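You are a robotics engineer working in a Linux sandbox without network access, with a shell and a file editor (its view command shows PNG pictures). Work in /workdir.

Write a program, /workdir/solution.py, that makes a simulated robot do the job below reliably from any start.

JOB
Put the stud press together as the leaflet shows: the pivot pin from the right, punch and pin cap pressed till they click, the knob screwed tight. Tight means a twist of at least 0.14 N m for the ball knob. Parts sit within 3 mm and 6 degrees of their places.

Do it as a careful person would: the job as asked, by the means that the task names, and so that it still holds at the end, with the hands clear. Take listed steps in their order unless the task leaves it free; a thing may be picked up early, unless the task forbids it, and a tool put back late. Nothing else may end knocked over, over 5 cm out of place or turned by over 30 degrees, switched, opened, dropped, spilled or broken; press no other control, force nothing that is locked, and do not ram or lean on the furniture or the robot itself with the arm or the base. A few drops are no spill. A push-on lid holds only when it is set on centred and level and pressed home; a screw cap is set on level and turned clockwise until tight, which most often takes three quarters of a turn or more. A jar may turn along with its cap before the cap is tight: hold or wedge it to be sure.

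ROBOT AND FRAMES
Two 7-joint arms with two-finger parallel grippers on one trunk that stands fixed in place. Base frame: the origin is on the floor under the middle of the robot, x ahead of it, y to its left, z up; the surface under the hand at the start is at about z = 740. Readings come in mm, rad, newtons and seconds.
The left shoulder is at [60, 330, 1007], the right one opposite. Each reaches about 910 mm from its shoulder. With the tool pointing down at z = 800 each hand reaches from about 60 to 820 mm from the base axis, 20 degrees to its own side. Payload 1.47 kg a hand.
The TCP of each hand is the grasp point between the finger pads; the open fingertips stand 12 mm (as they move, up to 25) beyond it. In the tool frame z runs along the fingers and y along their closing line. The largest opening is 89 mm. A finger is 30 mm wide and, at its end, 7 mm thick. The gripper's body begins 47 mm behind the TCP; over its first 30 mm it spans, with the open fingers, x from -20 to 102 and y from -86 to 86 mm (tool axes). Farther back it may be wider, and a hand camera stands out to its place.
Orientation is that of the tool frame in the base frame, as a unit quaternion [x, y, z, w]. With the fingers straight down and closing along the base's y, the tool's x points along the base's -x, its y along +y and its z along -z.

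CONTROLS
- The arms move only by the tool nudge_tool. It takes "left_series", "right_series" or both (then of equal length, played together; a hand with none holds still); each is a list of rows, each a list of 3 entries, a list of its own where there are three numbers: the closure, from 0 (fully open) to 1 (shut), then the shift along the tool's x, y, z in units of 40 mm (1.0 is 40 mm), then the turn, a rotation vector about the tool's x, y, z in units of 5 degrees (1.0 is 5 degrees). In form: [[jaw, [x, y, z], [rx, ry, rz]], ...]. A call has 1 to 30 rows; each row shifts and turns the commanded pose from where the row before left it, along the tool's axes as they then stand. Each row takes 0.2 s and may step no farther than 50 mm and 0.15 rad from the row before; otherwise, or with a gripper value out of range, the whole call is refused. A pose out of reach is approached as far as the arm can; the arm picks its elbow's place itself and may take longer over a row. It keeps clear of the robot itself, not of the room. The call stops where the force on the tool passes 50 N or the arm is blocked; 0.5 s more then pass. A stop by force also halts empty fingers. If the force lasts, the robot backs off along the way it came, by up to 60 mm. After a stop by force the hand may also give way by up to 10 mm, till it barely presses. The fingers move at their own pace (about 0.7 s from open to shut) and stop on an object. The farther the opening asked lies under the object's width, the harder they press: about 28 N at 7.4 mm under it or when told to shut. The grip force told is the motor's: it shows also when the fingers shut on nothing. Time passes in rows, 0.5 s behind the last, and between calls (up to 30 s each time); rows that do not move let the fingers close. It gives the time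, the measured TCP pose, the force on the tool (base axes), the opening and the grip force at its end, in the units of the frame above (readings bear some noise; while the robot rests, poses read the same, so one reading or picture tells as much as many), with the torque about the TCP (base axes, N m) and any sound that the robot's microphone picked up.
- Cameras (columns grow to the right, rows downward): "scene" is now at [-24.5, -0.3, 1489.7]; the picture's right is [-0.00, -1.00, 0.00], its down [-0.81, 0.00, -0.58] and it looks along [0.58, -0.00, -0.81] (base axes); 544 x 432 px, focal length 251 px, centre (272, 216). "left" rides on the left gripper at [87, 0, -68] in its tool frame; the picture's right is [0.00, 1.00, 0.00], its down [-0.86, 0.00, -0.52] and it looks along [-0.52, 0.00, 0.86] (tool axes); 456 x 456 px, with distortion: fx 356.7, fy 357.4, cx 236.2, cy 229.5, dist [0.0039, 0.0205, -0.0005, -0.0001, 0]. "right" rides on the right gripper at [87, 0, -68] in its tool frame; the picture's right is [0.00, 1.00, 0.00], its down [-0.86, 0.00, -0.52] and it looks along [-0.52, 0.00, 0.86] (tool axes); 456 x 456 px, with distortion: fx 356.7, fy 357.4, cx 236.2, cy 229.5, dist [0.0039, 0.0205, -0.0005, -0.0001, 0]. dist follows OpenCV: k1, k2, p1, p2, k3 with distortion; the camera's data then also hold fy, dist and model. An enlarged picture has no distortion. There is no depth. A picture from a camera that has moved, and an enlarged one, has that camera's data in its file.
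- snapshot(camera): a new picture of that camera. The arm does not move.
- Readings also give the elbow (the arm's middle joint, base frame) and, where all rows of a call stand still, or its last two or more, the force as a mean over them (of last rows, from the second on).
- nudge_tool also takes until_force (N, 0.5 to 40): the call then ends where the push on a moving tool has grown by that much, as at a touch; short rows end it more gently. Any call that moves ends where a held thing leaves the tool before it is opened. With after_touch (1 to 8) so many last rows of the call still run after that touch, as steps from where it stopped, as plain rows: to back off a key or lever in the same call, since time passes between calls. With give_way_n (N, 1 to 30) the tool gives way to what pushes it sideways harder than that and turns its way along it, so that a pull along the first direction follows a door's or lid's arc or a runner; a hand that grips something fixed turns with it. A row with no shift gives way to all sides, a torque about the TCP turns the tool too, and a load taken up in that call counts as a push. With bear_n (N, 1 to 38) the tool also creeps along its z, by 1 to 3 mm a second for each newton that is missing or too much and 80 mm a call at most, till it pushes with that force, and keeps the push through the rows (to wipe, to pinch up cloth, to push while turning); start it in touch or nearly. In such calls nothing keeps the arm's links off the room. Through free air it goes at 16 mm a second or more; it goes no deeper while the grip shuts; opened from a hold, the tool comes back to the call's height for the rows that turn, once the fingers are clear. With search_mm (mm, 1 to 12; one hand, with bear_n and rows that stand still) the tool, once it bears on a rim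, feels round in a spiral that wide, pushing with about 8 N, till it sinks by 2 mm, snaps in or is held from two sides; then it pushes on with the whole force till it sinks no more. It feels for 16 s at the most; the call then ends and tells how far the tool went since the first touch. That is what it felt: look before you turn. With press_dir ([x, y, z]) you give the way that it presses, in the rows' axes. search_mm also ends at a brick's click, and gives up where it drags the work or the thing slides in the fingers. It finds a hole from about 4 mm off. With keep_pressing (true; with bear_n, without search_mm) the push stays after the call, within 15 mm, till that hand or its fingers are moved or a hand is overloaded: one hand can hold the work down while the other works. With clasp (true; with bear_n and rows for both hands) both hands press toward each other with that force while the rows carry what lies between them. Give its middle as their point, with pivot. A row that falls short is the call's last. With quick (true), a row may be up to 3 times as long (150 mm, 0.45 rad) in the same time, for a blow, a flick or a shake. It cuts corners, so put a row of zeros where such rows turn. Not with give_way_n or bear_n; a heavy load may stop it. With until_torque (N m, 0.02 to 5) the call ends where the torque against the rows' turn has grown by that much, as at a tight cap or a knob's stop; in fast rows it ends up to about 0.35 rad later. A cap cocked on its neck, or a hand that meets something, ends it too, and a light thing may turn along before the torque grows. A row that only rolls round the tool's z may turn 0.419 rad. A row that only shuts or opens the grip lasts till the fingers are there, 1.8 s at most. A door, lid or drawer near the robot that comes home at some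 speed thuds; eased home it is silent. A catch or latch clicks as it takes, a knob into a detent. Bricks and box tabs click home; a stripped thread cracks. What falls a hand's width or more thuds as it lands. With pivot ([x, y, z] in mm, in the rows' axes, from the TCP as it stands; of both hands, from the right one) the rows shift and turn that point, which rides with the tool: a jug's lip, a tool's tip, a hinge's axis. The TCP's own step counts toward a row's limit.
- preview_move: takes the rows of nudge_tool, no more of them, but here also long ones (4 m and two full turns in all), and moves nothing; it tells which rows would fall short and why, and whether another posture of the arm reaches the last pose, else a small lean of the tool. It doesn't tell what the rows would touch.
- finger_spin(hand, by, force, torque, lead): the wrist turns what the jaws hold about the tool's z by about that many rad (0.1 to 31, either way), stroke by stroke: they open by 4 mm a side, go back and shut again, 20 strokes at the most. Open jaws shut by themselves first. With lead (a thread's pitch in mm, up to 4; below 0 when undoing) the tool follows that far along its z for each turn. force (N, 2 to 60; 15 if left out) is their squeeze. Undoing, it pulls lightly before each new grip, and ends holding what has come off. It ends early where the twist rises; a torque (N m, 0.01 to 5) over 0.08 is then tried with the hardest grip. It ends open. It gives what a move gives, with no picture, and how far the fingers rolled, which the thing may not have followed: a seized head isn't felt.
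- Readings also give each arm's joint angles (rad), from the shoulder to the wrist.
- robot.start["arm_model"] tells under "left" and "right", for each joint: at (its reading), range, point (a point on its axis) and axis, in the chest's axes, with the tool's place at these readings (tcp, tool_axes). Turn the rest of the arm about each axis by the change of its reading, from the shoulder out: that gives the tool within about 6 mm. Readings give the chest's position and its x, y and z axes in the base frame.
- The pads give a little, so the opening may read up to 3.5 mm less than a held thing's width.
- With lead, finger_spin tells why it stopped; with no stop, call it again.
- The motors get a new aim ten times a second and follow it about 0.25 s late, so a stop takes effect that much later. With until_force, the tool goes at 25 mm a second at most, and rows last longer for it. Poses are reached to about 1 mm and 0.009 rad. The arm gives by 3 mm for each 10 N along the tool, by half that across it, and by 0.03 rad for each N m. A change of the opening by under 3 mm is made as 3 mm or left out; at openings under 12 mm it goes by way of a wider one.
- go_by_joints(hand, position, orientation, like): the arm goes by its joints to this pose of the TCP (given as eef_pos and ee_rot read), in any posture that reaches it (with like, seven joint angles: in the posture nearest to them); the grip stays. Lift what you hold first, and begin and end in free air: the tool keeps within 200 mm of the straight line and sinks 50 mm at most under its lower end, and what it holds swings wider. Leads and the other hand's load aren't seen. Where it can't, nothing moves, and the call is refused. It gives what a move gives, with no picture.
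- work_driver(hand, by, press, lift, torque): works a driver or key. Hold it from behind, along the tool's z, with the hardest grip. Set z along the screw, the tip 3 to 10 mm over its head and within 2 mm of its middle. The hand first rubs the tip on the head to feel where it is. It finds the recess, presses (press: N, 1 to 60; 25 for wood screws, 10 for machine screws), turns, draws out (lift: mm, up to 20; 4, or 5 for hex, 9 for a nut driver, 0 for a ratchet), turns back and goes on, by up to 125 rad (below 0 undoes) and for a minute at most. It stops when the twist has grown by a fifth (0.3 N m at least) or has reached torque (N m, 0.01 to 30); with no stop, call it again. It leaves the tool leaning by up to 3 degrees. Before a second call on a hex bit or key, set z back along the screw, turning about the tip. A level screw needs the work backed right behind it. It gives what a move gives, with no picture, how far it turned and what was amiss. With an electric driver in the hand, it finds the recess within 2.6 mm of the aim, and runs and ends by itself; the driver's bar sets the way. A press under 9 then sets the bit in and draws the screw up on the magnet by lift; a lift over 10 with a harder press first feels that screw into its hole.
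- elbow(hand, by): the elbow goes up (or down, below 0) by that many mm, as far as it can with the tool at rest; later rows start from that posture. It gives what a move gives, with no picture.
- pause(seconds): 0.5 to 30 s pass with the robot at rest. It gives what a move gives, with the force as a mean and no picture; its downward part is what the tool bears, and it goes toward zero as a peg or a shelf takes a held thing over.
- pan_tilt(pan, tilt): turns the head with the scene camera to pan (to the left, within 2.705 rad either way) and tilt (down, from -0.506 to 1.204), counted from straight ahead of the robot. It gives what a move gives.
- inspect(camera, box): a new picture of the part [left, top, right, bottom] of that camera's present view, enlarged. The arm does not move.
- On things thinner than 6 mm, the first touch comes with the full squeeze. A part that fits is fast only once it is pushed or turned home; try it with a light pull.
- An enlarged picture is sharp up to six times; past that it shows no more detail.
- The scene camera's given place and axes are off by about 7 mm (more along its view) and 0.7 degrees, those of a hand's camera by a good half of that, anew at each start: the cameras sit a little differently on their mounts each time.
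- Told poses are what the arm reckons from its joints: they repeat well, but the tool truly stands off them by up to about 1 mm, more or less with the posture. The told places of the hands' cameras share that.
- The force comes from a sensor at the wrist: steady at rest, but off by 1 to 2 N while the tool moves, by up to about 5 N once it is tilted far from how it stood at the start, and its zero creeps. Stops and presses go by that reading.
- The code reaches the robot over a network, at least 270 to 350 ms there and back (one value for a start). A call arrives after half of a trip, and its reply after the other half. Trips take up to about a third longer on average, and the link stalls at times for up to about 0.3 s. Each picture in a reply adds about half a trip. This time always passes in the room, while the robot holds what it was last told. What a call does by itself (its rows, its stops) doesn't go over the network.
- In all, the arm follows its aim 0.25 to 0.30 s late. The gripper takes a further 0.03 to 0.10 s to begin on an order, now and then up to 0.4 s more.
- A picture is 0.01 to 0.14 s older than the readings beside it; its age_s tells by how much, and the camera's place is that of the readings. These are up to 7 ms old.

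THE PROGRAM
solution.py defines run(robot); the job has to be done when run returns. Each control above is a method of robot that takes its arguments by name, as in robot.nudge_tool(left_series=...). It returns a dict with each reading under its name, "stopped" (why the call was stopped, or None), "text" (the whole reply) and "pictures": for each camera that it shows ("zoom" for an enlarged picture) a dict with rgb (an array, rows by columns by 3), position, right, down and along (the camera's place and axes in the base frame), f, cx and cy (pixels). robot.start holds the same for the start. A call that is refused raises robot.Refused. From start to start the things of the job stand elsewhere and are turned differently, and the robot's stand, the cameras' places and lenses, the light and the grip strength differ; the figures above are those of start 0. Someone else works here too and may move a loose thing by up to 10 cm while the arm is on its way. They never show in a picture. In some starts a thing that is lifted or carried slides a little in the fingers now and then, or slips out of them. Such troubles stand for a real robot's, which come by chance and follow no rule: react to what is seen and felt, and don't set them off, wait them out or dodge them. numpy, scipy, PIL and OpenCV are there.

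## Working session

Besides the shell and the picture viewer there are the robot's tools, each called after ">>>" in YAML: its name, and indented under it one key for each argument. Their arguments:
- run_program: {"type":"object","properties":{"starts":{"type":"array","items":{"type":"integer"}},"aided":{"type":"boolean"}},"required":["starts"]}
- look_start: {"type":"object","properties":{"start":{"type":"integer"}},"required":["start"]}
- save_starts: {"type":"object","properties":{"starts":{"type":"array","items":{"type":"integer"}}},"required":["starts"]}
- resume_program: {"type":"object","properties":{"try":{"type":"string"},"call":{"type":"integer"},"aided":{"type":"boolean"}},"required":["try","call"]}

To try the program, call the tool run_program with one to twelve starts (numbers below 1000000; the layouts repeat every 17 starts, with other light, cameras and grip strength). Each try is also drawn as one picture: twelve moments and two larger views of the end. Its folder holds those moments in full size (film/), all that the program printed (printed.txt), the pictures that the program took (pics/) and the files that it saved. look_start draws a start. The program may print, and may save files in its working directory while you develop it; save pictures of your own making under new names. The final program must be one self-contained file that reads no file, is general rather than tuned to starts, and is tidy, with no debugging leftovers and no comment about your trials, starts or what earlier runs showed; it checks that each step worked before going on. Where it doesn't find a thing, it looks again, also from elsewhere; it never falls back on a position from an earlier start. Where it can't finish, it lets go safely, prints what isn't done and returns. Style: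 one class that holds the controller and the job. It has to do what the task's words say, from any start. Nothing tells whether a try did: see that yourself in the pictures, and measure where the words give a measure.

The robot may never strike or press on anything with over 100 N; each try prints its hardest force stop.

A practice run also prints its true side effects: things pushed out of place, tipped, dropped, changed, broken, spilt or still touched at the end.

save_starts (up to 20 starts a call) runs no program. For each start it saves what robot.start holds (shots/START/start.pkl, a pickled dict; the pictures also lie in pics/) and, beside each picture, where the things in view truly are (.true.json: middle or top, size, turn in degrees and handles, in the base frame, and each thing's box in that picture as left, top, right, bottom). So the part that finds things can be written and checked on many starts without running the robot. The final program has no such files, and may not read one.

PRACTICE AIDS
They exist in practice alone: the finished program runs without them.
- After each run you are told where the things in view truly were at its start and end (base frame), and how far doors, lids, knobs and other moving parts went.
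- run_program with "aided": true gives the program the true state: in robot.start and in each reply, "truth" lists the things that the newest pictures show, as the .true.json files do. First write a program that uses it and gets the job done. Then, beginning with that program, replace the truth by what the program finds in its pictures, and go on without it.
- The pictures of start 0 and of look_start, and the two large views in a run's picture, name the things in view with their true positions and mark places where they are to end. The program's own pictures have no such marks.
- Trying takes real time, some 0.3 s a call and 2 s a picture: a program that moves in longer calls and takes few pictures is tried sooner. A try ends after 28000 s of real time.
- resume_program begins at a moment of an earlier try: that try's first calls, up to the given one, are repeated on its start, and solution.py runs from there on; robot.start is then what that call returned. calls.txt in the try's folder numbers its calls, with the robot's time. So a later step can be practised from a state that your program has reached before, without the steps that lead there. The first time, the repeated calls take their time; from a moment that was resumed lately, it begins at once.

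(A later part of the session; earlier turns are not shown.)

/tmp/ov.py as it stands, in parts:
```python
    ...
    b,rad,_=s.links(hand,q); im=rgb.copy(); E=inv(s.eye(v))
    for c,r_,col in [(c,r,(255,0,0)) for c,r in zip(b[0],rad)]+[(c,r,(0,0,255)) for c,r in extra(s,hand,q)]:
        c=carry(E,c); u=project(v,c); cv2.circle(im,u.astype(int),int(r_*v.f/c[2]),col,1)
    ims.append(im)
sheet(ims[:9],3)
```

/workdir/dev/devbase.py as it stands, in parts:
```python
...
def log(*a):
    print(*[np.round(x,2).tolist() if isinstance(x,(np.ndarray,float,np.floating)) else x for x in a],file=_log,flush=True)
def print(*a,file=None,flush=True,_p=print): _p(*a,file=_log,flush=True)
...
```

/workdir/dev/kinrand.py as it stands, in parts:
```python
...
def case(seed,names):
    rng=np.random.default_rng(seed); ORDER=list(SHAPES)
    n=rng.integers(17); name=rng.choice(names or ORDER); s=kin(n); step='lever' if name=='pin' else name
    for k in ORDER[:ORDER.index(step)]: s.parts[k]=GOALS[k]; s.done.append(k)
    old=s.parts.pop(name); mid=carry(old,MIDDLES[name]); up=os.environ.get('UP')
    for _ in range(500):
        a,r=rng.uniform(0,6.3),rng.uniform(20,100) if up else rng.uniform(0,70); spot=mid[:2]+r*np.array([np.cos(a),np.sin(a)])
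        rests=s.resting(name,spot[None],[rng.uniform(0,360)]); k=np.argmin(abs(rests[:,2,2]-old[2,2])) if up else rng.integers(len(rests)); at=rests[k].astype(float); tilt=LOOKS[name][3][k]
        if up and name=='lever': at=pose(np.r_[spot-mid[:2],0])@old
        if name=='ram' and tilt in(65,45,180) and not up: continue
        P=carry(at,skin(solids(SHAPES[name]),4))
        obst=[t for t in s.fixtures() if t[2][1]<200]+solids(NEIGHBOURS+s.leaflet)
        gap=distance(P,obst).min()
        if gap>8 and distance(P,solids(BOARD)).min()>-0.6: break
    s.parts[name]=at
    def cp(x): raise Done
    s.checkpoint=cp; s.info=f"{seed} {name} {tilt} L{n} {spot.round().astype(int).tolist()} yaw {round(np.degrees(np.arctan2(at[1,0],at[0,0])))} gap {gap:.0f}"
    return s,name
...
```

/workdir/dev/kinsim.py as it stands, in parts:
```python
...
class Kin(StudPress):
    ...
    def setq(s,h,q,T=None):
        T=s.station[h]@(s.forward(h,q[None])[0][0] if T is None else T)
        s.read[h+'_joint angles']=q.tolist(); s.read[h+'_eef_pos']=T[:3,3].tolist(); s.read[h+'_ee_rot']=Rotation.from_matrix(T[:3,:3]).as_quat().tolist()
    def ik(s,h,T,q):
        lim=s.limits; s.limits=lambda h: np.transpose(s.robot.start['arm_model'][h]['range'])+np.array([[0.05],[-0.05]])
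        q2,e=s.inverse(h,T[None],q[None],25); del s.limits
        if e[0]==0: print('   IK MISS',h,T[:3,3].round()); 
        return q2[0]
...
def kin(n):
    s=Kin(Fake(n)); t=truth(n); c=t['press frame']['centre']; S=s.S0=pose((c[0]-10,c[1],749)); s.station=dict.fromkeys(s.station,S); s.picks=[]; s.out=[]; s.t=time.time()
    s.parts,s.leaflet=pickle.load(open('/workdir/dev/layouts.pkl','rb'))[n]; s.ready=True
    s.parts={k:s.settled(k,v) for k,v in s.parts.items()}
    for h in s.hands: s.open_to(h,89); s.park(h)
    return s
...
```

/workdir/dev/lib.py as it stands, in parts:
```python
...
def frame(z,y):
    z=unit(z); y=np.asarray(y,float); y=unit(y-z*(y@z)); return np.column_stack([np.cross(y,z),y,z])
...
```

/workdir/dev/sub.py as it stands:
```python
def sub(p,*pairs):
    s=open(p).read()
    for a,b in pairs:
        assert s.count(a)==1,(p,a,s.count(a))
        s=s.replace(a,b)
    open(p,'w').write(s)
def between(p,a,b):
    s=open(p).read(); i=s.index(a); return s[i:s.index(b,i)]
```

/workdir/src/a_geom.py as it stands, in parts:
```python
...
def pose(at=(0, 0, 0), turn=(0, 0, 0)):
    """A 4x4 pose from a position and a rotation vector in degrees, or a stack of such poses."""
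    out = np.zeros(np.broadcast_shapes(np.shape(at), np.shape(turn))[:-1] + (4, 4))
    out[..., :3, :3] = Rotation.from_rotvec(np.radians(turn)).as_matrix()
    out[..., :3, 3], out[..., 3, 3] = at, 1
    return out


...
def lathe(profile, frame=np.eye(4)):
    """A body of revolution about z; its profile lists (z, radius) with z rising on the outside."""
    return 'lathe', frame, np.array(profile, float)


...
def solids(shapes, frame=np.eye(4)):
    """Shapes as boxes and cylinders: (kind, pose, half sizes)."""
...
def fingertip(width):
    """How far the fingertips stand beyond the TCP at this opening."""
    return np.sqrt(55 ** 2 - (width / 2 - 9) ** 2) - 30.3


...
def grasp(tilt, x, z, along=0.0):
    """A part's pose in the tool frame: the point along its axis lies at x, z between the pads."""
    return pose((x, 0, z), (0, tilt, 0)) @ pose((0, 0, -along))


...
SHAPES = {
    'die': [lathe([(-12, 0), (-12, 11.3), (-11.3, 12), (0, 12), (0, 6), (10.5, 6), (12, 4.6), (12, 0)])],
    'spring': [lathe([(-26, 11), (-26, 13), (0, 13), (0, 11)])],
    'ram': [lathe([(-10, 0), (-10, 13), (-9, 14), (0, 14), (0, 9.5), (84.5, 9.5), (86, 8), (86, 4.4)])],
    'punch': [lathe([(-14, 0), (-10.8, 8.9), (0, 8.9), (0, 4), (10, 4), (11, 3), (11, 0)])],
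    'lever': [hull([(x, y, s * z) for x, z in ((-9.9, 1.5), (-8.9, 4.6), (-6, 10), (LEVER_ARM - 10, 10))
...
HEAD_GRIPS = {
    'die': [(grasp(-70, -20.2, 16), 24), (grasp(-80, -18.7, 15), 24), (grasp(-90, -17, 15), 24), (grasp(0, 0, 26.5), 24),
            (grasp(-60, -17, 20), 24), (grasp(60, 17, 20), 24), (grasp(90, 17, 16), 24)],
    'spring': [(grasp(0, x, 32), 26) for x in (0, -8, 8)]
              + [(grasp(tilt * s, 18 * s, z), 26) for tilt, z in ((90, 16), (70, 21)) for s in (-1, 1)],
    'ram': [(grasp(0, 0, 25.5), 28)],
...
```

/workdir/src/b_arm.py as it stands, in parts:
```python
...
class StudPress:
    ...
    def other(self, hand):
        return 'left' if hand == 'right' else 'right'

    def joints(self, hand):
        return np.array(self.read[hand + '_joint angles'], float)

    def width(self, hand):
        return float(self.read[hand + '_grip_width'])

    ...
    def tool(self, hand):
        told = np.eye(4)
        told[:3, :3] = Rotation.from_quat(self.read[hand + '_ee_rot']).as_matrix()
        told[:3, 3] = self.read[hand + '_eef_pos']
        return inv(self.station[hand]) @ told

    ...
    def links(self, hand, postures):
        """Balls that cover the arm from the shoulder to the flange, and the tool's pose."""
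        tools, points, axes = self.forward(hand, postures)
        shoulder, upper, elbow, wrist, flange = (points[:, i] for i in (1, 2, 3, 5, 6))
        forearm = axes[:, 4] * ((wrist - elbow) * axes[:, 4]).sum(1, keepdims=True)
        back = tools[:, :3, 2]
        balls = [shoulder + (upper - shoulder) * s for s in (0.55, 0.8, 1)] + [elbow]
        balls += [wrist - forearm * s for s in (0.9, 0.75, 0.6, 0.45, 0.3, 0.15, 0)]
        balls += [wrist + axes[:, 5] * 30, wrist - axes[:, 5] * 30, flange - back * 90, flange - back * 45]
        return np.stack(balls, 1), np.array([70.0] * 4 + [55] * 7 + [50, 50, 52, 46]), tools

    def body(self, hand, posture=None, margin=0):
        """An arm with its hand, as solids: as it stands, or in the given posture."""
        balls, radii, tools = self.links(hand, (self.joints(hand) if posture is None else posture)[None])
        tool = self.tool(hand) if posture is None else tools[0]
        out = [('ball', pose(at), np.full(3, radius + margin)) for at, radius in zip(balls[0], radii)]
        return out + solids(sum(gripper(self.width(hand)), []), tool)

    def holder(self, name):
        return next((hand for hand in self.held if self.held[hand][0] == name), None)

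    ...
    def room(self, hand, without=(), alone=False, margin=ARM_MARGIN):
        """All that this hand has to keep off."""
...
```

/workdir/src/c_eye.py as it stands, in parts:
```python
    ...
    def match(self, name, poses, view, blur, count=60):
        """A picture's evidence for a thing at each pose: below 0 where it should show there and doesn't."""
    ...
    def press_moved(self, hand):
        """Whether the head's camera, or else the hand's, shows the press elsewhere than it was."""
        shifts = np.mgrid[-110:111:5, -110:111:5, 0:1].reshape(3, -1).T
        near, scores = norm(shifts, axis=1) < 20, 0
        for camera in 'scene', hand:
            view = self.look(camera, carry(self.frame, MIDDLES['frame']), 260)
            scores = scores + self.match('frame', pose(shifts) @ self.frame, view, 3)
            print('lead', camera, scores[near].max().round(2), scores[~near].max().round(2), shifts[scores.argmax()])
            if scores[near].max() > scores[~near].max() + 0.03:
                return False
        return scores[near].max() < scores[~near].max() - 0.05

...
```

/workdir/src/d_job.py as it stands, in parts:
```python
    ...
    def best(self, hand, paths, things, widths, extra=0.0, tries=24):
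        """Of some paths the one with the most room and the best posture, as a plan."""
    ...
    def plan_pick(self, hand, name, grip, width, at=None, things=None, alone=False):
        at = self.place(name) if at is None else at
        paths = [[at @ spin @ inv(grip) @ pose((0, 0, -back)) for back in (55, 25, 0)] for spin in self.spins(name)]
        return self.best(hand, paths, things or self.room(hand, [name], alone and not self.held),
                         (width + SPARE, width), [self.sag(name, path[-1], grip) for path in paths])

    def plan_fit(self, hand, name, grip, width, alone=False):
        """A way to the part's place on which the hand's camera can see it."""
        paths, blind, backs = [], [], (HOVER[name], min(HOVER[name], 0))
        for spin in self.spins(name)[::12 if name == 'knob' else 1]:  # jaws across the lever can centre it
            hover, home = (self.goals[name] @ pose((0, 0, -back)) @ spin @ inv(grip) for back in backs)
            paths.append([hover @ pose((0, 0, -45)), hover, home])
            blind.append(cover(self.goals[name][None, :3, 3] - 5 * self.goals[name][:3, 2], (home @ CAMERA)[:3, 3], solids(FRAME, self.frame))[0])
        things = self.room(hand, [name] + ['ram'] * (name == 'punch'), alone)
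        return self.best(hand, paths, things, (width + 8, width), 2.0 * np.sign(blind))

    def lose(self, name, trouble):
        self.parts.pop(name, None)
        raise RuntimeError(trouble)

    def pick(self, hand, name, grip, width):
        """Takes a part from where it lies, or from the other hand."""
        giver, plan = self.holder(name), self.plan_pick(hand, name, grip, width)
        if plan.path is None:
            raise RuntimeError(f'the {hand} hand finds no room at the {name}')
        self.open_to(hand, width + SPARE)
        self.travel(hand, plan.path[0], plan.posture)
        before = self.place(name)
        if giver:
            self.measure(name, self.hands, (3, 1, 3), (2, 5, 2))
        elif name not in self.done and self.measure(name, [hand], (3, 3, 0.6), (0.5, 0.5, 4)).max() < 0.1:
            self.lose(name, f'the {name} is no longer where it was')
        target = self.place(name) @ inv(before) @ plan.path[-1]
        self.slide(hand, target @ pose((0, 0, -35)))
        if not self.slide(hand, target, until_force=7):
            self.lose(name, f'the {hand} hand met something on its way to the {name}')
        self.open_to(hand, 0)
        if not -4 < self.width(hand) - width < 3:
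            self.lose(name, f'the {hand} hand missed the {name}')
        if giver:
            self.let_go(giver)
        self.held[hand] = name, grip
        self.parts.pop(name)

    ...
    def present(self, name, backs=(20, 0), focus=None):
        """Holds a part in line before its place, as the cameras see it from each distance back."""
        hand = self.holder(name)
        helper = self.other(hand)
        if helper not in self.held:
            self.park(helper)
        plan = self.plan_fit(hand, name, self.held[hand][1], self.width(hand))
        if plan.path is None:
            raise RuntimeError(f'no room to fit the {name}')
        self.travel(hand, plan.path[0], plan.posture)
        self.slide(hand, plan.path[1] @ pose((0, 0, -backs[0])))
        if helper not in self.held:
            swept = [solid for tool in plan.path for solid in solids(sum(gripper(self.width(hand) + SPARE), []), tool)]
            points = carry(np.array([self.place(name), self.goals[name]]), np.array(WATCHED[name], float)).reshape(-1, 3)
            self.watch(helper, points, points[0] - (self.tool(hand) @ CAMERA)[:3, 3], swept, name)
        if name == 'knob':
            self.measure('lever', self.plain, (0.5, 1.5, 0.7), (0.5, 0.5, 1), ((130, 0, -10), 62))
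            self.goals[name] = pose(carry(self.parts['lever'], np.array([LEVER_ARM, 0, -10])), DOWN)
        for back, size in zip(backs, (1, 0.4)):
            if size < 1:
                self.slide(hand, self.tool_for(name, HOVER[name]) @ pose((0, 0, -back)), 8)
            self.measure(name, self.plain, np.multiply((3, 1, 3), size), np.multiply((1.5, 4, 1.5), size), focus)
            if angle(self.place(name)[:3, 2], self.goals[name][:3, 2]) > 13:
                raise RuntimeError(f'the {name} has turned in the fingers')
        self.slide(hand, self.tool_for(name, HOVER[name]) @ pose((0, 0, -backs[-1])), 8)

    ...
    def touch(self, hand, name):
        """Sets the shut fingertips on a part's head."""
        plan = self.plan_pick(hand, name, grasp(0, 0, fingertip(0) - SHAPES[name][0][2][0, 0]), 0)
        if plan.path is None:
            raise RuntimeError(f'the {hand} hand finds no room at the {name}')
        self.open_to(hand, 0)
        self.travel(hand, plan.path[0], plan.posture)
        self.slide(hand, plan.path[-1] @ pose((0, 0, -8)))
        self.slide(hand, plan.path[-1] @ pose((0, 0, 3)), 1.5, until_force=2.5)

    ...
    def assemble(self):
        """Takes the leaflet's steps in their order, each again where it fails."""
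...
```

View /tmp/m.png

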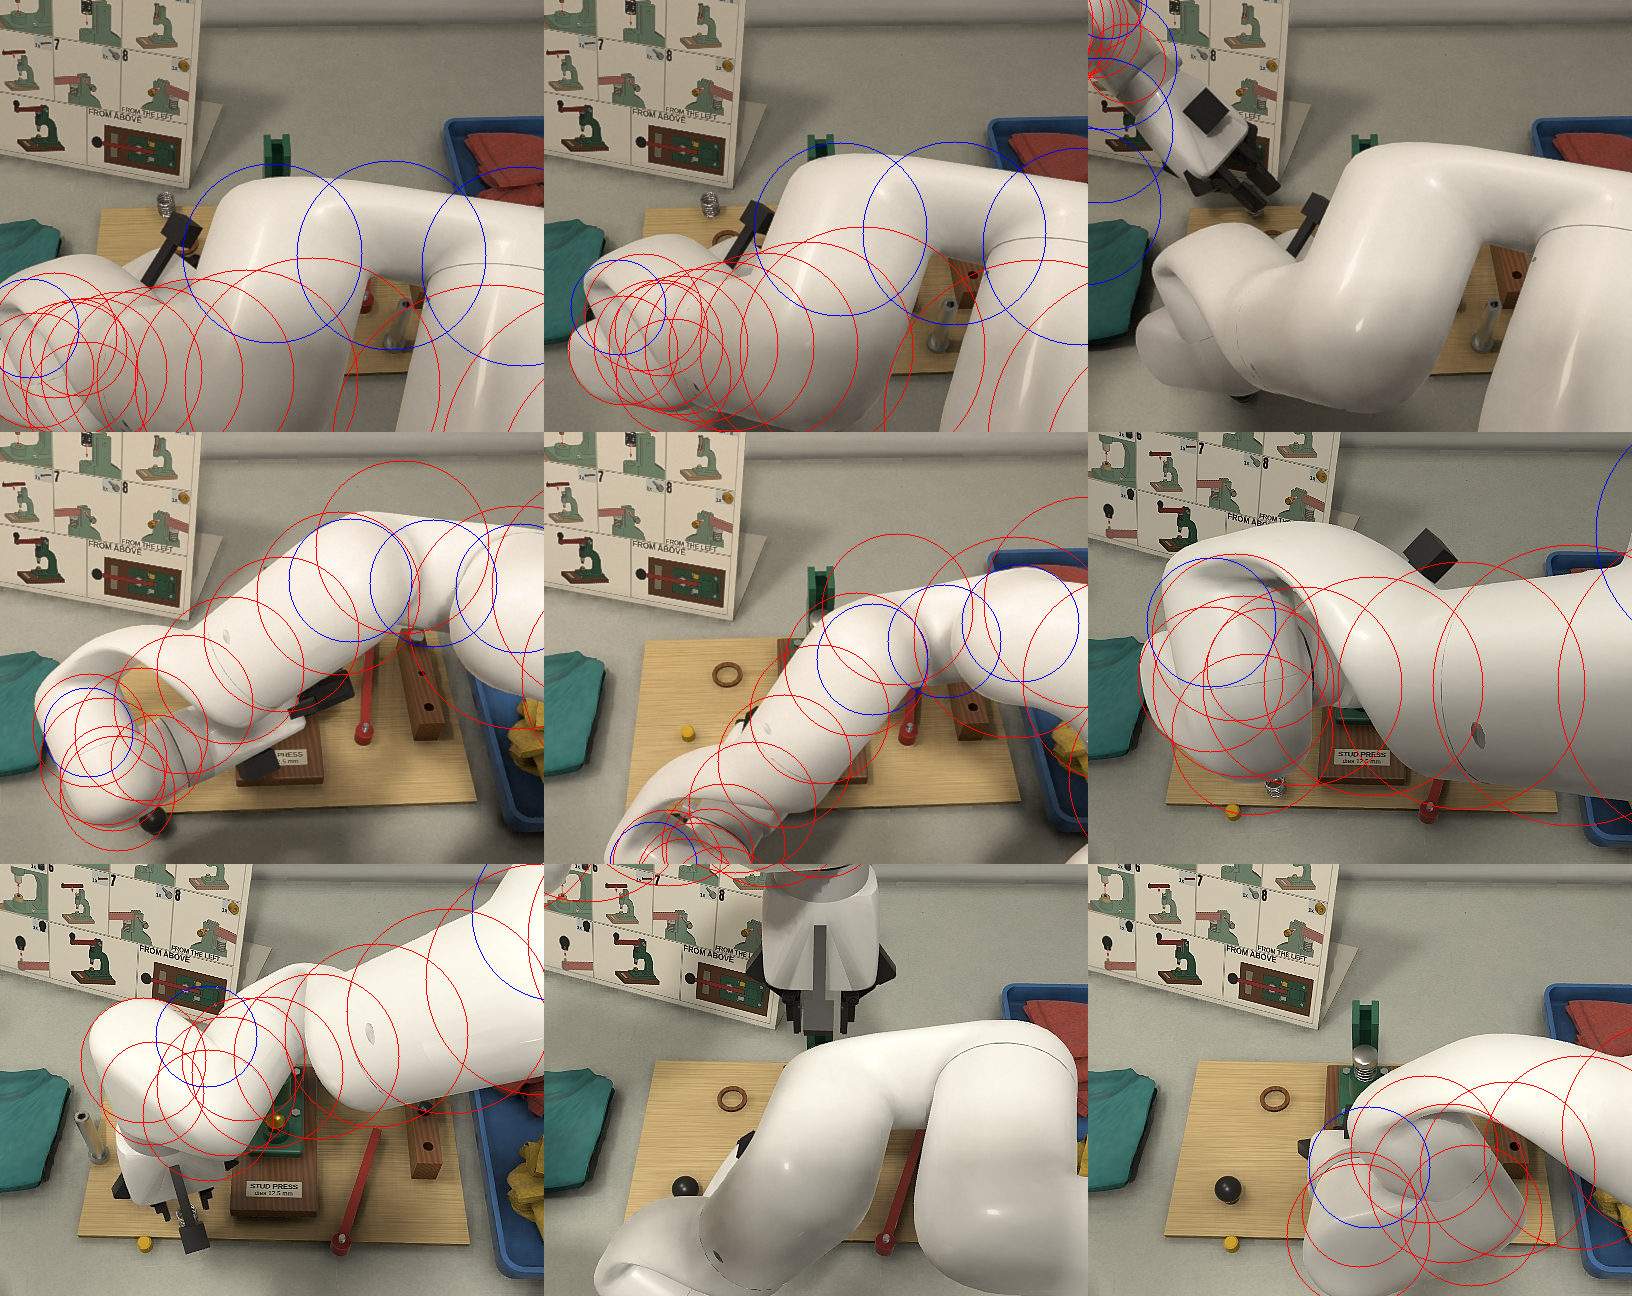

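```bash
cd /workdir && cat > /tmp/ed.py <<'EOF'
exec(open('/workdir/dev/sub.py').read())
sub('src/b_arm.py',(between('src/b_arm.py',"        balls = [shoulder + (upper","    def body("),
'''        balls = [(shoulder + (upper - shoulder) * s, 70) for s in (0.55, 0.8, 1)] + [(elbow, 70)]
        balls += [(wrist - forearm * s, 55) for s in (0.9, 0.75, 0.6, 0.45, 0.3, 0.15)]
        balls += [(wrist + axes[:, 5] * 30, 50), (wrist, 55), (flange - back * 90, 52), (flange - back * 45, 46)]
        # the brackets that stand out beside the elbow and the wrist
        balls += [(elbow + (wrist - forearm * 0.72 - elbow) * s - axes[:, 3] * 76, 48) for s in (0, 0.5, 1)]
        balls += [(wrist - forearm * s - axes[:, 5] * out, 40) for s, out in ((0, 52), (0.15, 58), (0.3, 42))]
        centres, radii = zip(*balls)
        return np.stack(centres, 1), np.array(radii, float), tools

'''))
EOF
python3 /tmp/ed.py; sed -i 's/+\[(c,r,(0,0,255)) for c,r in extra(s,hand,q)\]//; s/sheet(ims\[:9\],3)/sheet([ims[i] for i in (1,3,4,5,6,8)],3)/' /tmp/ov.py; python3 /tmp/ov.py
```

```text
(no output)
```

View /tmp/m.png

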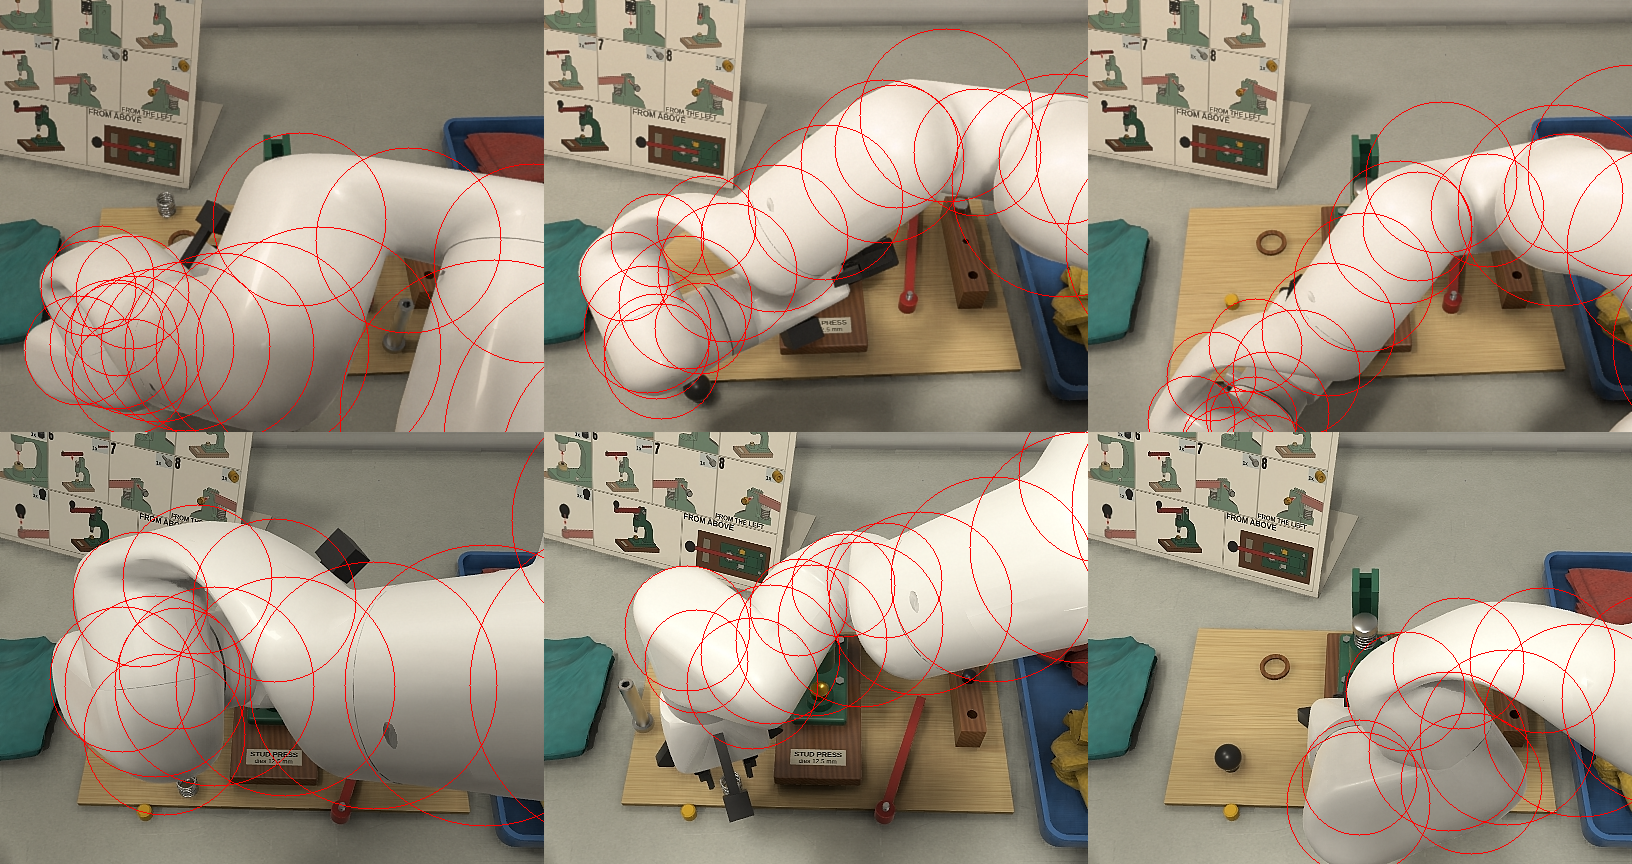

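```bash
cd /workdir && cat > /tmp/ed.py <<'EOF'
exec(open('/workdir/dev/sub.py').read())
sub('src/b_arm.py',("for s in (0.9, 0.75, 0.6, 0.45, 0.3, 0.15)]","for s in (0.75, 0.6, 0.45, 0.3, 0.15)]"))
sub('src/c_eye.py',("scores[~near].max() - 0.05","scores[~near].max() - 0.1"))
EOF
python3 /tmp/ed.py; export OMP_NUM_THREADS=1; (timeout 570 python3 dev/kinsim.py 0 1 2 3 4 5 6 7 > /tmp/k0.txt 2>&1 &) ; timeout 570 python3 dev/kinsim.py 8 9 10 11 12 13 14 15 16 > /tmp/k1.txt 2>&1; cut -c1-200 /tmp/k0.txt /tmp/k1.txt; grep -n -B12 "At the punch: no room\|At the cap: no free way" runs/049_start69/log.txt | grep -v inspect | cut -c1-170
```

```text
At the punch: no room to fit the punch.
0 die:l0:3 spring:l3:3 ram:l1r0:5 punch:r1l5r0l5r0l5r0v[-101, 200]l0r0:22 lever:l0r0:5 cap:l0:5 knob:l0:3 337 46
1 die:r0:3 spring:r1:4 ram:l1r0:5 punch:r1l5r0l0:12 lever:l0r0:5 cap:l2:4 knob:l0:3 264 35
2 die:r0:3 spring:l1:4 ram:l1r0:5 punch:l1r5l0r0:11 lever:l2r0:7 cap:l0:5 knob:l0:3 258 38
3 die:l0:3 spring:l1:4 ram:l2r0:4 punch:r1l5r0l0:10 lever:l4r0:5 cap:l0:6 knob:r0:3 256 34
4 die:r0:3 spring:r1:3 ram:l1r0:5 punch:r1l5r0l0:10 lever:l0r0:5 cap:l0:5 knob:l0:2 265 33
5 die:r0:3 spring:l1:3 ram:l1r0:5 punch:r1l5r0l0:10 lever:l2r0:5 cap:l0:5 knob:l0:3 266 34
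At the punch: the left hand finds no room at the ram.
6 die:l0:3 spring:l1:3 ram:l1r0:5 punch:r1l5r0l0l5r0l0:14 lever:l0r0:5 cap:l0:5 knob:l0:3 290 38
7 die:r0:3 spring:l1:3 ram:l1r0:5 punch:r1l5r0l0:10 lever:l0r0:5 cap:l0:5 knob:l0:2 263 32
8 die:r0:3 spring:l1:3 ram:r2l0:4 punch:r1l5r0l0:11 lever:l0r0:5 cap:l0:5 knob:r0:2 264 34
9 die:r0:2 spring:r1:3 ram:l3r0:5 punch:r1l5r0l0:10 lever:l0r0:5 cap:l0:6 knob:r0:3 262 34
10 die:r0:3 spring:l1:3 ram:l1r0:5 punch:r1l5r0l0:11 lever:l0r0:5 cap:l0:5 knob:l0:3 269 35
11 die:l0:3 spring:l1:3 ram:l3r0:4 punch:r1l5r0l0:10 lever:l0r0:5 cap:l0:5 knob:l0:2 255 33
12 die:l0:3 spring:l1:4 ram:r2l0:5 punch:r1l5r0l0:10 lever:l0r0:5 cap:l0:5 knob:l0:3 262 34
13 die:r3l7r0:12 spring:l1:3 ram:r1l0:5 punch:r1l5r0l0:10 lever:l0r0:5 cap:l0:5 knob:l0:2 280 42
14 die:l0:3 spring:l0:4 ram:r1l0:5 punch:r1l5r0l0:10 lever:l0r0:5 cap:r13l0:11 knob:l0:3 287 39
15 die:r0:2 spring:l1:4 ram:l1r0:5 punch:r1l5r0l0:10 lever:l0r0:5 cap:l0:5 knob:l0:2 259 33
16 die:r0:2 spring:l1:3 ram:l1r0:5 punch:r1l5r0l0:10 lever:l0r0:5 cap:l0:5 knob:l0:2 262 33
171-  M17 ram srl at [-80.3, 37.3, 184.1] ax [0.01, 0.013, -1.0] d [-0.1, -0.6, -0.4] 0.9 r-f 0.4 ev [0.04, 0.08, 0.12] sh [0.7, 0.55, 0.7] ('true', [-80.0, 39.0, 146.0],
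172-CHECKPOINT ram 232 222 cpu 35 MB 205
173-#233 t468 go_by l [-83.7, 184.2, 309.6] w 30.4 F [0.5, -0.4, -0.3]  ('dq', 0.04, [1.2, -0.4, -1.0, 2.1, 0.3, 1.7, 0.1]) 
174-#234 t470 go_by l [-117.9, 245.9, 344.2] w 30.4 F [-0.1, -0.4, -0.1]  ('dq', 0.04, [1.3, -0.7, -0.9, 2.1, -0.1, 1.9, -0.7]) 
175-#235 t472 go_by l [-106.5, 325.4, 364.7] w 30.4 F [-0.3, -0.4, 0.2]  ('dq', 0.03, [1.4, -1.0, -0.8, 2.0, -0.4, 2.1, -1.5]) 
176-#236 t474 go_by l [-75.4, 414.1, 374.8] w 30.4 F [0.7, -0.0, -0.6]  ('dq', 0.04, [1.5, -1.3, -0.7, 2.0, -0.8, 2.2, -2.4]) 
177-#237 t477 go_by r [-75.0, -432.8, 374.5] w 40.0 F [-0.5, -0.5, -0.2]  ('dq', 0.04, [1.5, -1.3, -0.7, 2.0, -0.8, 2.2, -2.4]) 
179-  M18 frame s at [-79.7, 38.4, -0.0] ax [0.0, -0.0, 1.0] d [0.1, -0.0, 0.0] 0.0 r-f 0.9 ev [0.29] sh [0.91] ('true', [-70.0, 39.0, 108.0], 0)
180:At the punch: no room to fit the punch.
--
404-#425 t785 go_by r [-40.3, -145.2, 205.2] w 31.6 F [-0.9, -0.4, -0.2]  ('dq', 0.03, [0.8, 0.1, -1.0, 2.6, 1.4, 1.7, 2.0]) 
405-#426 t788 go_by r [-172.5, -126.8, 294.5] w 31.6 F [-0.9, -0.3, -0.4]  ('dq', 0.05, [0.9, -0.2, -0.8, 2.5, 0.9, 1.9, 0.9]) 
406-#427 t790 go_by r [-223.8, -212.3, 322.9] w 31.6 F [-0.5, -0.6, 0.1]  ('dq', 0.05, [1.1, -0.6, -0.8, 2.3, 0.3, 2.0, -0.2]) 
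407-#428 t792 go_by r [-173.2, -320.4, 347.1] w 31.6 F [-0.6, -0.7, 0.4]  ('dq', 0.04, [1.3, -0.9, -0.7, 2.2, -0.2, 2.1, -1.3]) 
408-#429 t794 go_by r [-74.9, -432.4, 374.5] w 31.6 F [-0.8, -0.8, 0.3]  ('dq', 0.04, [1.5, -1.3, -0.7, 2.0, -0.8, 2.2, -2.4]) 
409-#430 t796 go_by l [-111.8, 112.4, 353.8] w 24.4 F [0.6, -0.1, -0.7]  ('dq', 0.04, [1.1, -0.6, -0.2, 2.2, -0.2, 1.5, 0.1]) 
410-#431 t798 go_by l [-104.0, 210.6, 404.6] w 24.4 F [0.2, 0.4, -0.1]  ('dq', 0.05, [1.2, -0.8, -0.4, 2.1, -0.4, 1.7, -0.7]) 
411-#432 t800 go_by l [-93.8, 317.2, 414.8] w 24.4 F [0.7, 0.1, -0.1]  ('dq', 0.04, [1.3, -1.0, -0.5, 2.1, -0.6, 1.9, -1.6]) 
412-#433 t802 go_by l [-75.4, 414.2, 375.3] w 24.4 F [0.1, -0.1, -0.5]  ('dq', 0.06, [1.4, -1.3, -0.7, 2.0, -0.8, 2.2, -2.4]) 
414-  M38 frame s at [-79.8, 35.7, -0.0] ax [-0.0, -0.0, 1.0] d [0.0, 0.3, 0.0] 0.0 r-f 0.8 ev [0.23] sh [0.93] ('true', [-70.0, 36.0, 108.0], 0)
415-#435 t807 nudge l [-75.5, 413.9, 375.4] w 30.4 F [0.2, -0.1, -0.3]   
416:At the cap: no free way for the left arm.
```

```bash
cd /workdir && cat > /tmp/pf.py <<'EOF'
exec(open('/workdir/dev/kinsim.py').read().split("V=False")[0])
for n,sh in ((0,0),(1,0),(2,0),(4,0),(5,0),(6,0),(7,0),(10,0),(14,0),(1,1)):
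    s=kin(n)
    if sh: s.frame=pose((-80,38,0)); s.goals={k:s.frame@g for k,g in s.goals.items()}
    for k in('die','spring','ram'): s.parts[k]=s.goals[k]
    out=[]
    for h in s.hands:
        for gi in (0,2,3):
            cs=[]
            for _ in range(4):
                p=s.plan_fit(h,'punch',*HEAD_GRIPS['punch'][gi],True)
                c2=np.inf
                if p.path is not None:
                    q0=s.joints(h); s.read[h+'_grip_width']=17.6; s.setq(h,s.ik(h,p.path[1]@pose((0,0,-30)),p.posture))
                    c2=s.plan_pick(s.other(h),'ram',*HEAD_GRIPS['ram'][0]).cost; s.setq(h,q0)
                cs.append(f'{p.cost:.1f}/{c2:.1f}' if p.path is not None else '-')
            if set(cs)!={'-'}: out.append(f'{h[0]}{gi} '+' '.join(cs))
    print(n,(s.S0@s.frame)[:2,3],' | '.join(out),flush=True)
EOF
OMP_NUM_THREADS=1 timeout 550 python3 /tmp/pf.py
```

```text
0 [470. -40.] l0 2.6/1.4 2.7/1.4 2.9/1.4 2.9/1.4 | r0 3.3/1.3 3.7/1.3 3.3/1.3 3.0/1.3
1 [420.  10.] l0 4.1/1.7 4.0/1.3 3.9/1.3 3.9/1.3 | r0 3.6/1.7 3.4/1.3 3.4/1.4 3.1/1.3
2 [420.  10.] l0 3.9/1.3 3.7/1.3 3.6/1.3 3.6/1.3 | r0 4.1/1.4 4.1/1.4 3.7/1.6 3.1/1.3
4 [420.  60.] r0 3.2/1.2 3.4/1.2 3.3/1.4 3.3/1.3
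5 [520.  60.] l0 2.8/1.3 3.2/1.3 3.2/1.4 3.2/1.3 | r0 2.2/1.4 2.5/1.4 2.2/1.4 2.3/1.4
6 [470. -40.] l0 2.6/1.4 2.7/1.4 2.8/1.4 2.9/1.4 | r0 3.1/1.3 3.1/1.3 3.2/1.3 3.0/1.3
7 [520.  10.] l0 2.6/1.3 2.9/1.4 2.6/1.4 3.0/1.3 | r0 2.4/1.3 2.5/1.4 2.5/1.4 2.4/1.4
10 [470.  10.] l0 3.0/1.3 3.2/1.4 2.8/1.4 3.2/1.5 | r0 3.0/1.3 2.7/1.4 2.8/1.3 2.6/1.4
14 [520. -40.] l0 2.4/1.4 2.5/1.4 2.7/1.4 2.7/1.4 | r0 2.8/1.4 3.2/1.4 2.7/1.4 2.5/1.3
1 [340.  48.] r0 - 4.9/1.2 4.9/1.2 -
```

```bash
cd /workdir && cat > /tmp/pf.py <<'EOF'
exec(open('/workdir/dev/kinsim.py').read().split("V=False")[0])
class Done(Exception): pass
n=int(sys.argv[1]); s=kin(n)
def rec():
    h=s.holder('punch'); print('holder',h,s.tool(h)[:3,3],s.tool(h)[:3,2],s.joints(h),'other',s.joints(s.other(h)),s.width(h),s.width(s.other(h)))
    for al in(True,False): print(al,[round(s.plan_fit(h,'punch',s.held[h][1],s.width(h),al).cost,1) for _ in range(6)])
    print('ram',[round(s.plan_pick(s.other(h),'ram',*HEAD_GRIPS['ram'][0]).cost,1) for _ in range(6)])
    p=s.plan_fit(h,'punch',s.held[h][1],s.width(h),True); print(p.path[-1][:3,2],p.posture, s.links(h,p.posture[None])[0][0].round()[[3,10]])
    raise Done
s.recover=rec
try: s.assemble()
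except Done: pass
EOF
export OMP_NUM_THREADS=1; (timeout 250 python3 /tmp/pf.py 0 > /tmp/a.txt 2>&1 &); timeout 250 python3 /tmp/pf.py 6; sleep 3; cat /tmp/a.txt
```

```text
At the punch: the left hand finds no room at the ram.
holder right [-33.59  33.59  84.  ] [ 0.71 -0.71 -0.  ] [ 0.66  1.07  0.73  1.69 -1.62  2.24  2.7 ] other [ 0.53  0.66 -0.58  1.58  1.26  1.78 -1.08] 17.6 20.0
True [np.float64(2.7), np.float64(2.4), np.float64(2.7), np.float64(2.4), np.float64(2.4), np.float64(2.4)]
False [np.float64(2.7), np.float64(2.7), np.float64(2.7), np.float64(2.7), np.float64(2.7), np.float64(2.7)]
ram [inf, inf, inf, inf, inf, inf]
[ 0.71 -0.71  0.  ] [ 1.47  0.92 -0.29  1.7  -1.02  1.65  2.56] [[-369.  -29.  395.]
 [-248.  189.  148.]]
At the punch: no room to fit the punch.
holder right [-30.   -45.34 274.8 ] [ 0.    0.64 -0.77] [ 1.67 -0.8  -1.15  2.35 -0.17  0.79 -0.97] other [ 1.5  -1.3  -0.65  2.   -0.8   2.2  -2.35] 17.6 20.0
True [np.float64(3.3), np.float64(3.8), np.float64(3.1), np.float64(3.1), np.float64(3.1), np.float64(2.9)]
False [np.float64(2.9), np.float64(2.9), np.float64(3.2), np.float64(2.9), inf, np.float64(2.9)]
ram [inf, inf, inf, inf, inf, inf]
[ 0.87 -0.5   0.  ] [ 1.49  0.75 -0.23  2.02 -1.26  1.53  2.73] [[-378.  -55.  438.]
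 [-283.  128.  154.]]
```

```bash
cd /workdir && cat > /tmp/ed.py <<'EOF'
exec(open('/workdir/dev/sub.py').read())
sub('src/d_job.py',
("""        things = self.room(hand, [name] + ['ram'] * (name == 'punch'), alone)
        return self.best(hand, paths, things, (width + 8, width), 2.0 * np.sign(blind))
""","""        things = self.room(hand, [name] + ['ram'] * (name == 'punch'), alone)
        if name == 'punch':  # the other hand is to come down on the ram
            things += solids([lathe([(250, 130), (600, 130)], self.frame)])
        return self.best(hand, paths, things, (width + 8, width), 2.0 * np.sign(blind))

    def insist(self, planner, hand, name, grip, width):
        \"\"\"A plan from a planner, whose search is random and so gets a few goes.\"\"\"
        for _ in range(4):
            plan = planner(hand, name, grip, width)
            if plan.path is not None:
                return plan
        raise RuntimeError(f'the {hand} hand finds no room for the {name}')
"""),
("""        giver, plan = self.holder(name), self.plan_pick(hand, name, grip, width)
        if plan.path is None:
            raise RuntimeError(f'the {hand} hand finds no room at the {name}')
""","""        giver, plan = self.holder(name), self.insist(self.plan_pick, hand, name, grip, width)
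"""),
("""        plan = self.plan_fit(hand, name, self.held[hand][1], self.width(hand))
        if plan.path is None:
            raise RuntimeError(f'no room to fit the {name}')
""","""        plan = self.insist(self.plan_fit, hand, name, self.held[hand][1], self.width(hand))
"""),
("""        plan = self.plan_pick(hand, name, grasp(0, 0, fingertip(0) - SHAPES[name][0][2][0, 0]), 0)
        if plan.path is None:
            raise RuntimeError(f'the {hand} hand finds no room at the {name}')
""","""        plan = self.insist(self.plan_pick, hand, name, grasp(0, 0, fingertip(0) - SHAPES[name][0][2][0, 0]), 0)
"""))
sub('dev/kinrand.py',("if gap>8 and","if gap>float(os.environ.get('GAP',8)) and gap<float(os.environ.get('MAXGAP',999)) and"),("range(500)","range(3000)"))
EOF
python3 /tmp/ed.py; export OMP_NUM_THREADS=1; (UP=1 GAP=1 MAXGAP=25 timeout 570 python3 dev/kinrand.py 1000 500 lever spring ram > /tmp/k0.txt 2>&1 &) ; UP=1 GAP=1 MAXGAP=25 timeout 570 python3 dev/kinrand.py 2000 500 cap knob > /tmp/k1.txt 2>&1; sleep 20; for f in /tmp/k0.txt /tmp/k1.txt; do awk '{print $1,$3}' $f | sort | uniq -c | tr '\n' ';'; echo; grep -v "^ok" $f | cut -c1-170; done
```

```text
     13 FAIL lever;      4 FAIL ram;      2 FAIL spring;     21 ok lever;     34 ok ram;     23 ok spring;
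FAIL 1005 lever 180 L7 [7, -148] yaw 180 gap 25  8 ['lever: no hand can take the lever.']
FAIL 1008 lever 180 L6 [23, -149] yaw 180 gap 21  8 ['lever: no hand can take the lever.']
FAIL 1012 lever 180 L12 [24, -150] yaw 2 gap 20  8 ['lever: no hand can take the lever.']
FAIL 1022 lever 180 L14 [67, -147] yaw 180 gap 20  8 ['lever: no hand can take the lever.']
FAIL 1024 lever 180 L9 [38, -160] yaw 180 gap 8  8 ['lever: no hand can take the lever.']
FAIL 1026 lever 180 L10 [13, -170] yaw 180 gap 3  8 ['lever: no hand can take the lever.']
FAIL 1030 lever 180 L6 [-65, -69] yaw 180 gap 7  8 ['lever: no hand can take the lever.']
FAIL 1039 ram 93 L8 [-131, -25] yaw 24 gap 2  4 ['ram: no hand can take the ram.']
FAIL 1046 lever 180 L0 [22, -156] yaw 180 gap 16  8 ['lever: no hand can take the lever.']
FAIL 1048 ram 93 L12 [-122, 73] yaw -36 gap 15  4 ['ram: no hand can take the ram.']
FAIL 1050 spring 180 L5 [78, 264] yaw -62 gap 5  9 ['spring: no hand can take the spring.']
FAIL 1054 lever 180 L4 [29, -170] yaw 180 gap 2  8 ['lever: no hand can take the lever.']
FAIL 1071 lever 180 L12 [-22, -151] yaw 2 gap 19  9 ['lever: no hand can take the lever.']
FAIL 1073 lever 180 L7 [69, -145] yaw 180 gap 23  9 ['lever: no hand can take the lever.']
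FAIL 1074 ram 93 L8 [-108, 106] yaw -125 gap 11  4 ['ram: no hand can take the ram.']
FAIL 1086 ram 93 L12 [-128, 45] yaw 151 gap 6  4 ['ram: no hand can take the ram.']
FAIL 1091 lever 180 L10 [16, -69] yaw 180 gap 2  9 ['lever: no hand can take the lever.']
FAIL 1092 lever 180 L16 [-31, -82] yaw 180 gap 17  10 ['lever: no hand can take the lever.']
FAIL 1095 spring 90 L0 [161, 59] yaw -11 gap 21  11 ['spring: no hand can take the spring.']
     12 FAIL cap;     34 ok cap;     52 ok knob;
FAIL 2010 cap 180 L13 [-36, 256] yaw 171 gap 17  15 ['cap: no hand can take the cap.']
FAIL 2013 cap 180 L8 [11, 272] yaw -22 gap 1  15 ['cap: no hand can take the cap.']
FAIL 2020 cap 180 L0 [-53, 255] yaw -173 gap 18  14 ['cap: no hand can take the cap.']
FAIL 2022 cap 180 L12 [-27, 256] yaw -4 gap 17  14 ['cap: no hand can take the cap.']
FAIL 2023 cap 180 L8 [19, 265] yaw 159 gap 9  15 ['cap: no hand can take the cap.']
FAIL 2074 cap 180 L4 [-30, 263] yaw 97 gap 10  16 ['cap: no hand can take the cap.']
FAIL 2076 cap 180 L12 [-59, 263] yaw 53 gap 10  16 ['cap: no hand can take the cap.']
FAIL 2086 cap 180 L6 [-33, 257] yaw -155 gap 16  16 ['cap: no hand can take the cap.']
FAIL 2087 cap 180 L11 [47, 261] yaw 47 gap 12  15 ['cap: no hand can take the cap.']
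FAIL 2091 cap 180 L0 [-48, 255] yaw -132 gap 19  16 ['cap: no hand can take the cap.']
FAIL 2096 cap 180 L16 [41, 265] yaw 60 gap 8  17 ['cap: no hand can take the cap.']
FAIL 2097 cap 180 L2 [-63, 260] yaw 69 gap 13  17 ['cap: no hand can take the cap.']
```

```bash
cd /workdir && python3 - <<'EOF'
import re,glob
for f in sorted(glob.glob('runs/0[34]*/log.txt')):
    last={}; 
    pend=None
    for l in open(f):
        m=re.match(r"  M\d+ (\w+) .*\('true', \[(.*?)\], (\d+)",l)
        if m:
            p=[round(float(x)) for x in m[2].split(',')]
            o=last.get(m[1])
            if o and p[2]<60 and o[2]<60 and abs(p[0]-o[0])+abs(p[1]-o[1])>15: print(f[5:16],m[1],o,'->',p,round(((p[0]-o[0])**2+(p[1]-o[1])**2)**.5),'tilt',m[3])
            last[m[1]]=p
EOF
```

```text
031_start10 spring [32, 177, 13] -> [84, 203, 13] 58 tilt 0
040_start35 spring [-112, 107, 13] -> [-46, 112, 13] 66 tilt 0
040_start37 knob [13, 96, 19] -> [-50, 110, 19] 65 tilt 0
041_start47 knob [-150, 154, 10] -> [-185, 110, 10] 56 tilt 0
041_start56 cap [-13, 154, 7] -> [63, 198, 7] 88 tilt 0
042_start57 knob [-5, 160, 19] -> [-70, 91, 19] 95 tilt 0
042_start59 spring [114, 102, 13] -> [99, 76, 13] 30 tilt 0
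043_start49 ram [8, 145, 48] -> [2, 217, 11] 72 tilt 94
043_start66 spring [135, 131, 13] -> [106, 179, 13] 56 tilt 0
044_start68 knob [-67, 94, 19] -> [-60, 155, 19] 61 tilt 0
044_start72 knob [12, 179, 19] -> [34, 99, 19] 83 tilt 0
044_start74 knob [-7, 162, 19] -> [-105, 153, 19] 98 tilt 0
048_start69 knob [-80, 167, 19] -> [-40, 129, 19] 55 tilt 0
048_start79 cap [-22, 238, 7] -> [-39, 155, 7] 85 tilt 0
048_start81 knob [-150, 154, 10] -> [-163, 216, 10] 63 tilt 0
```

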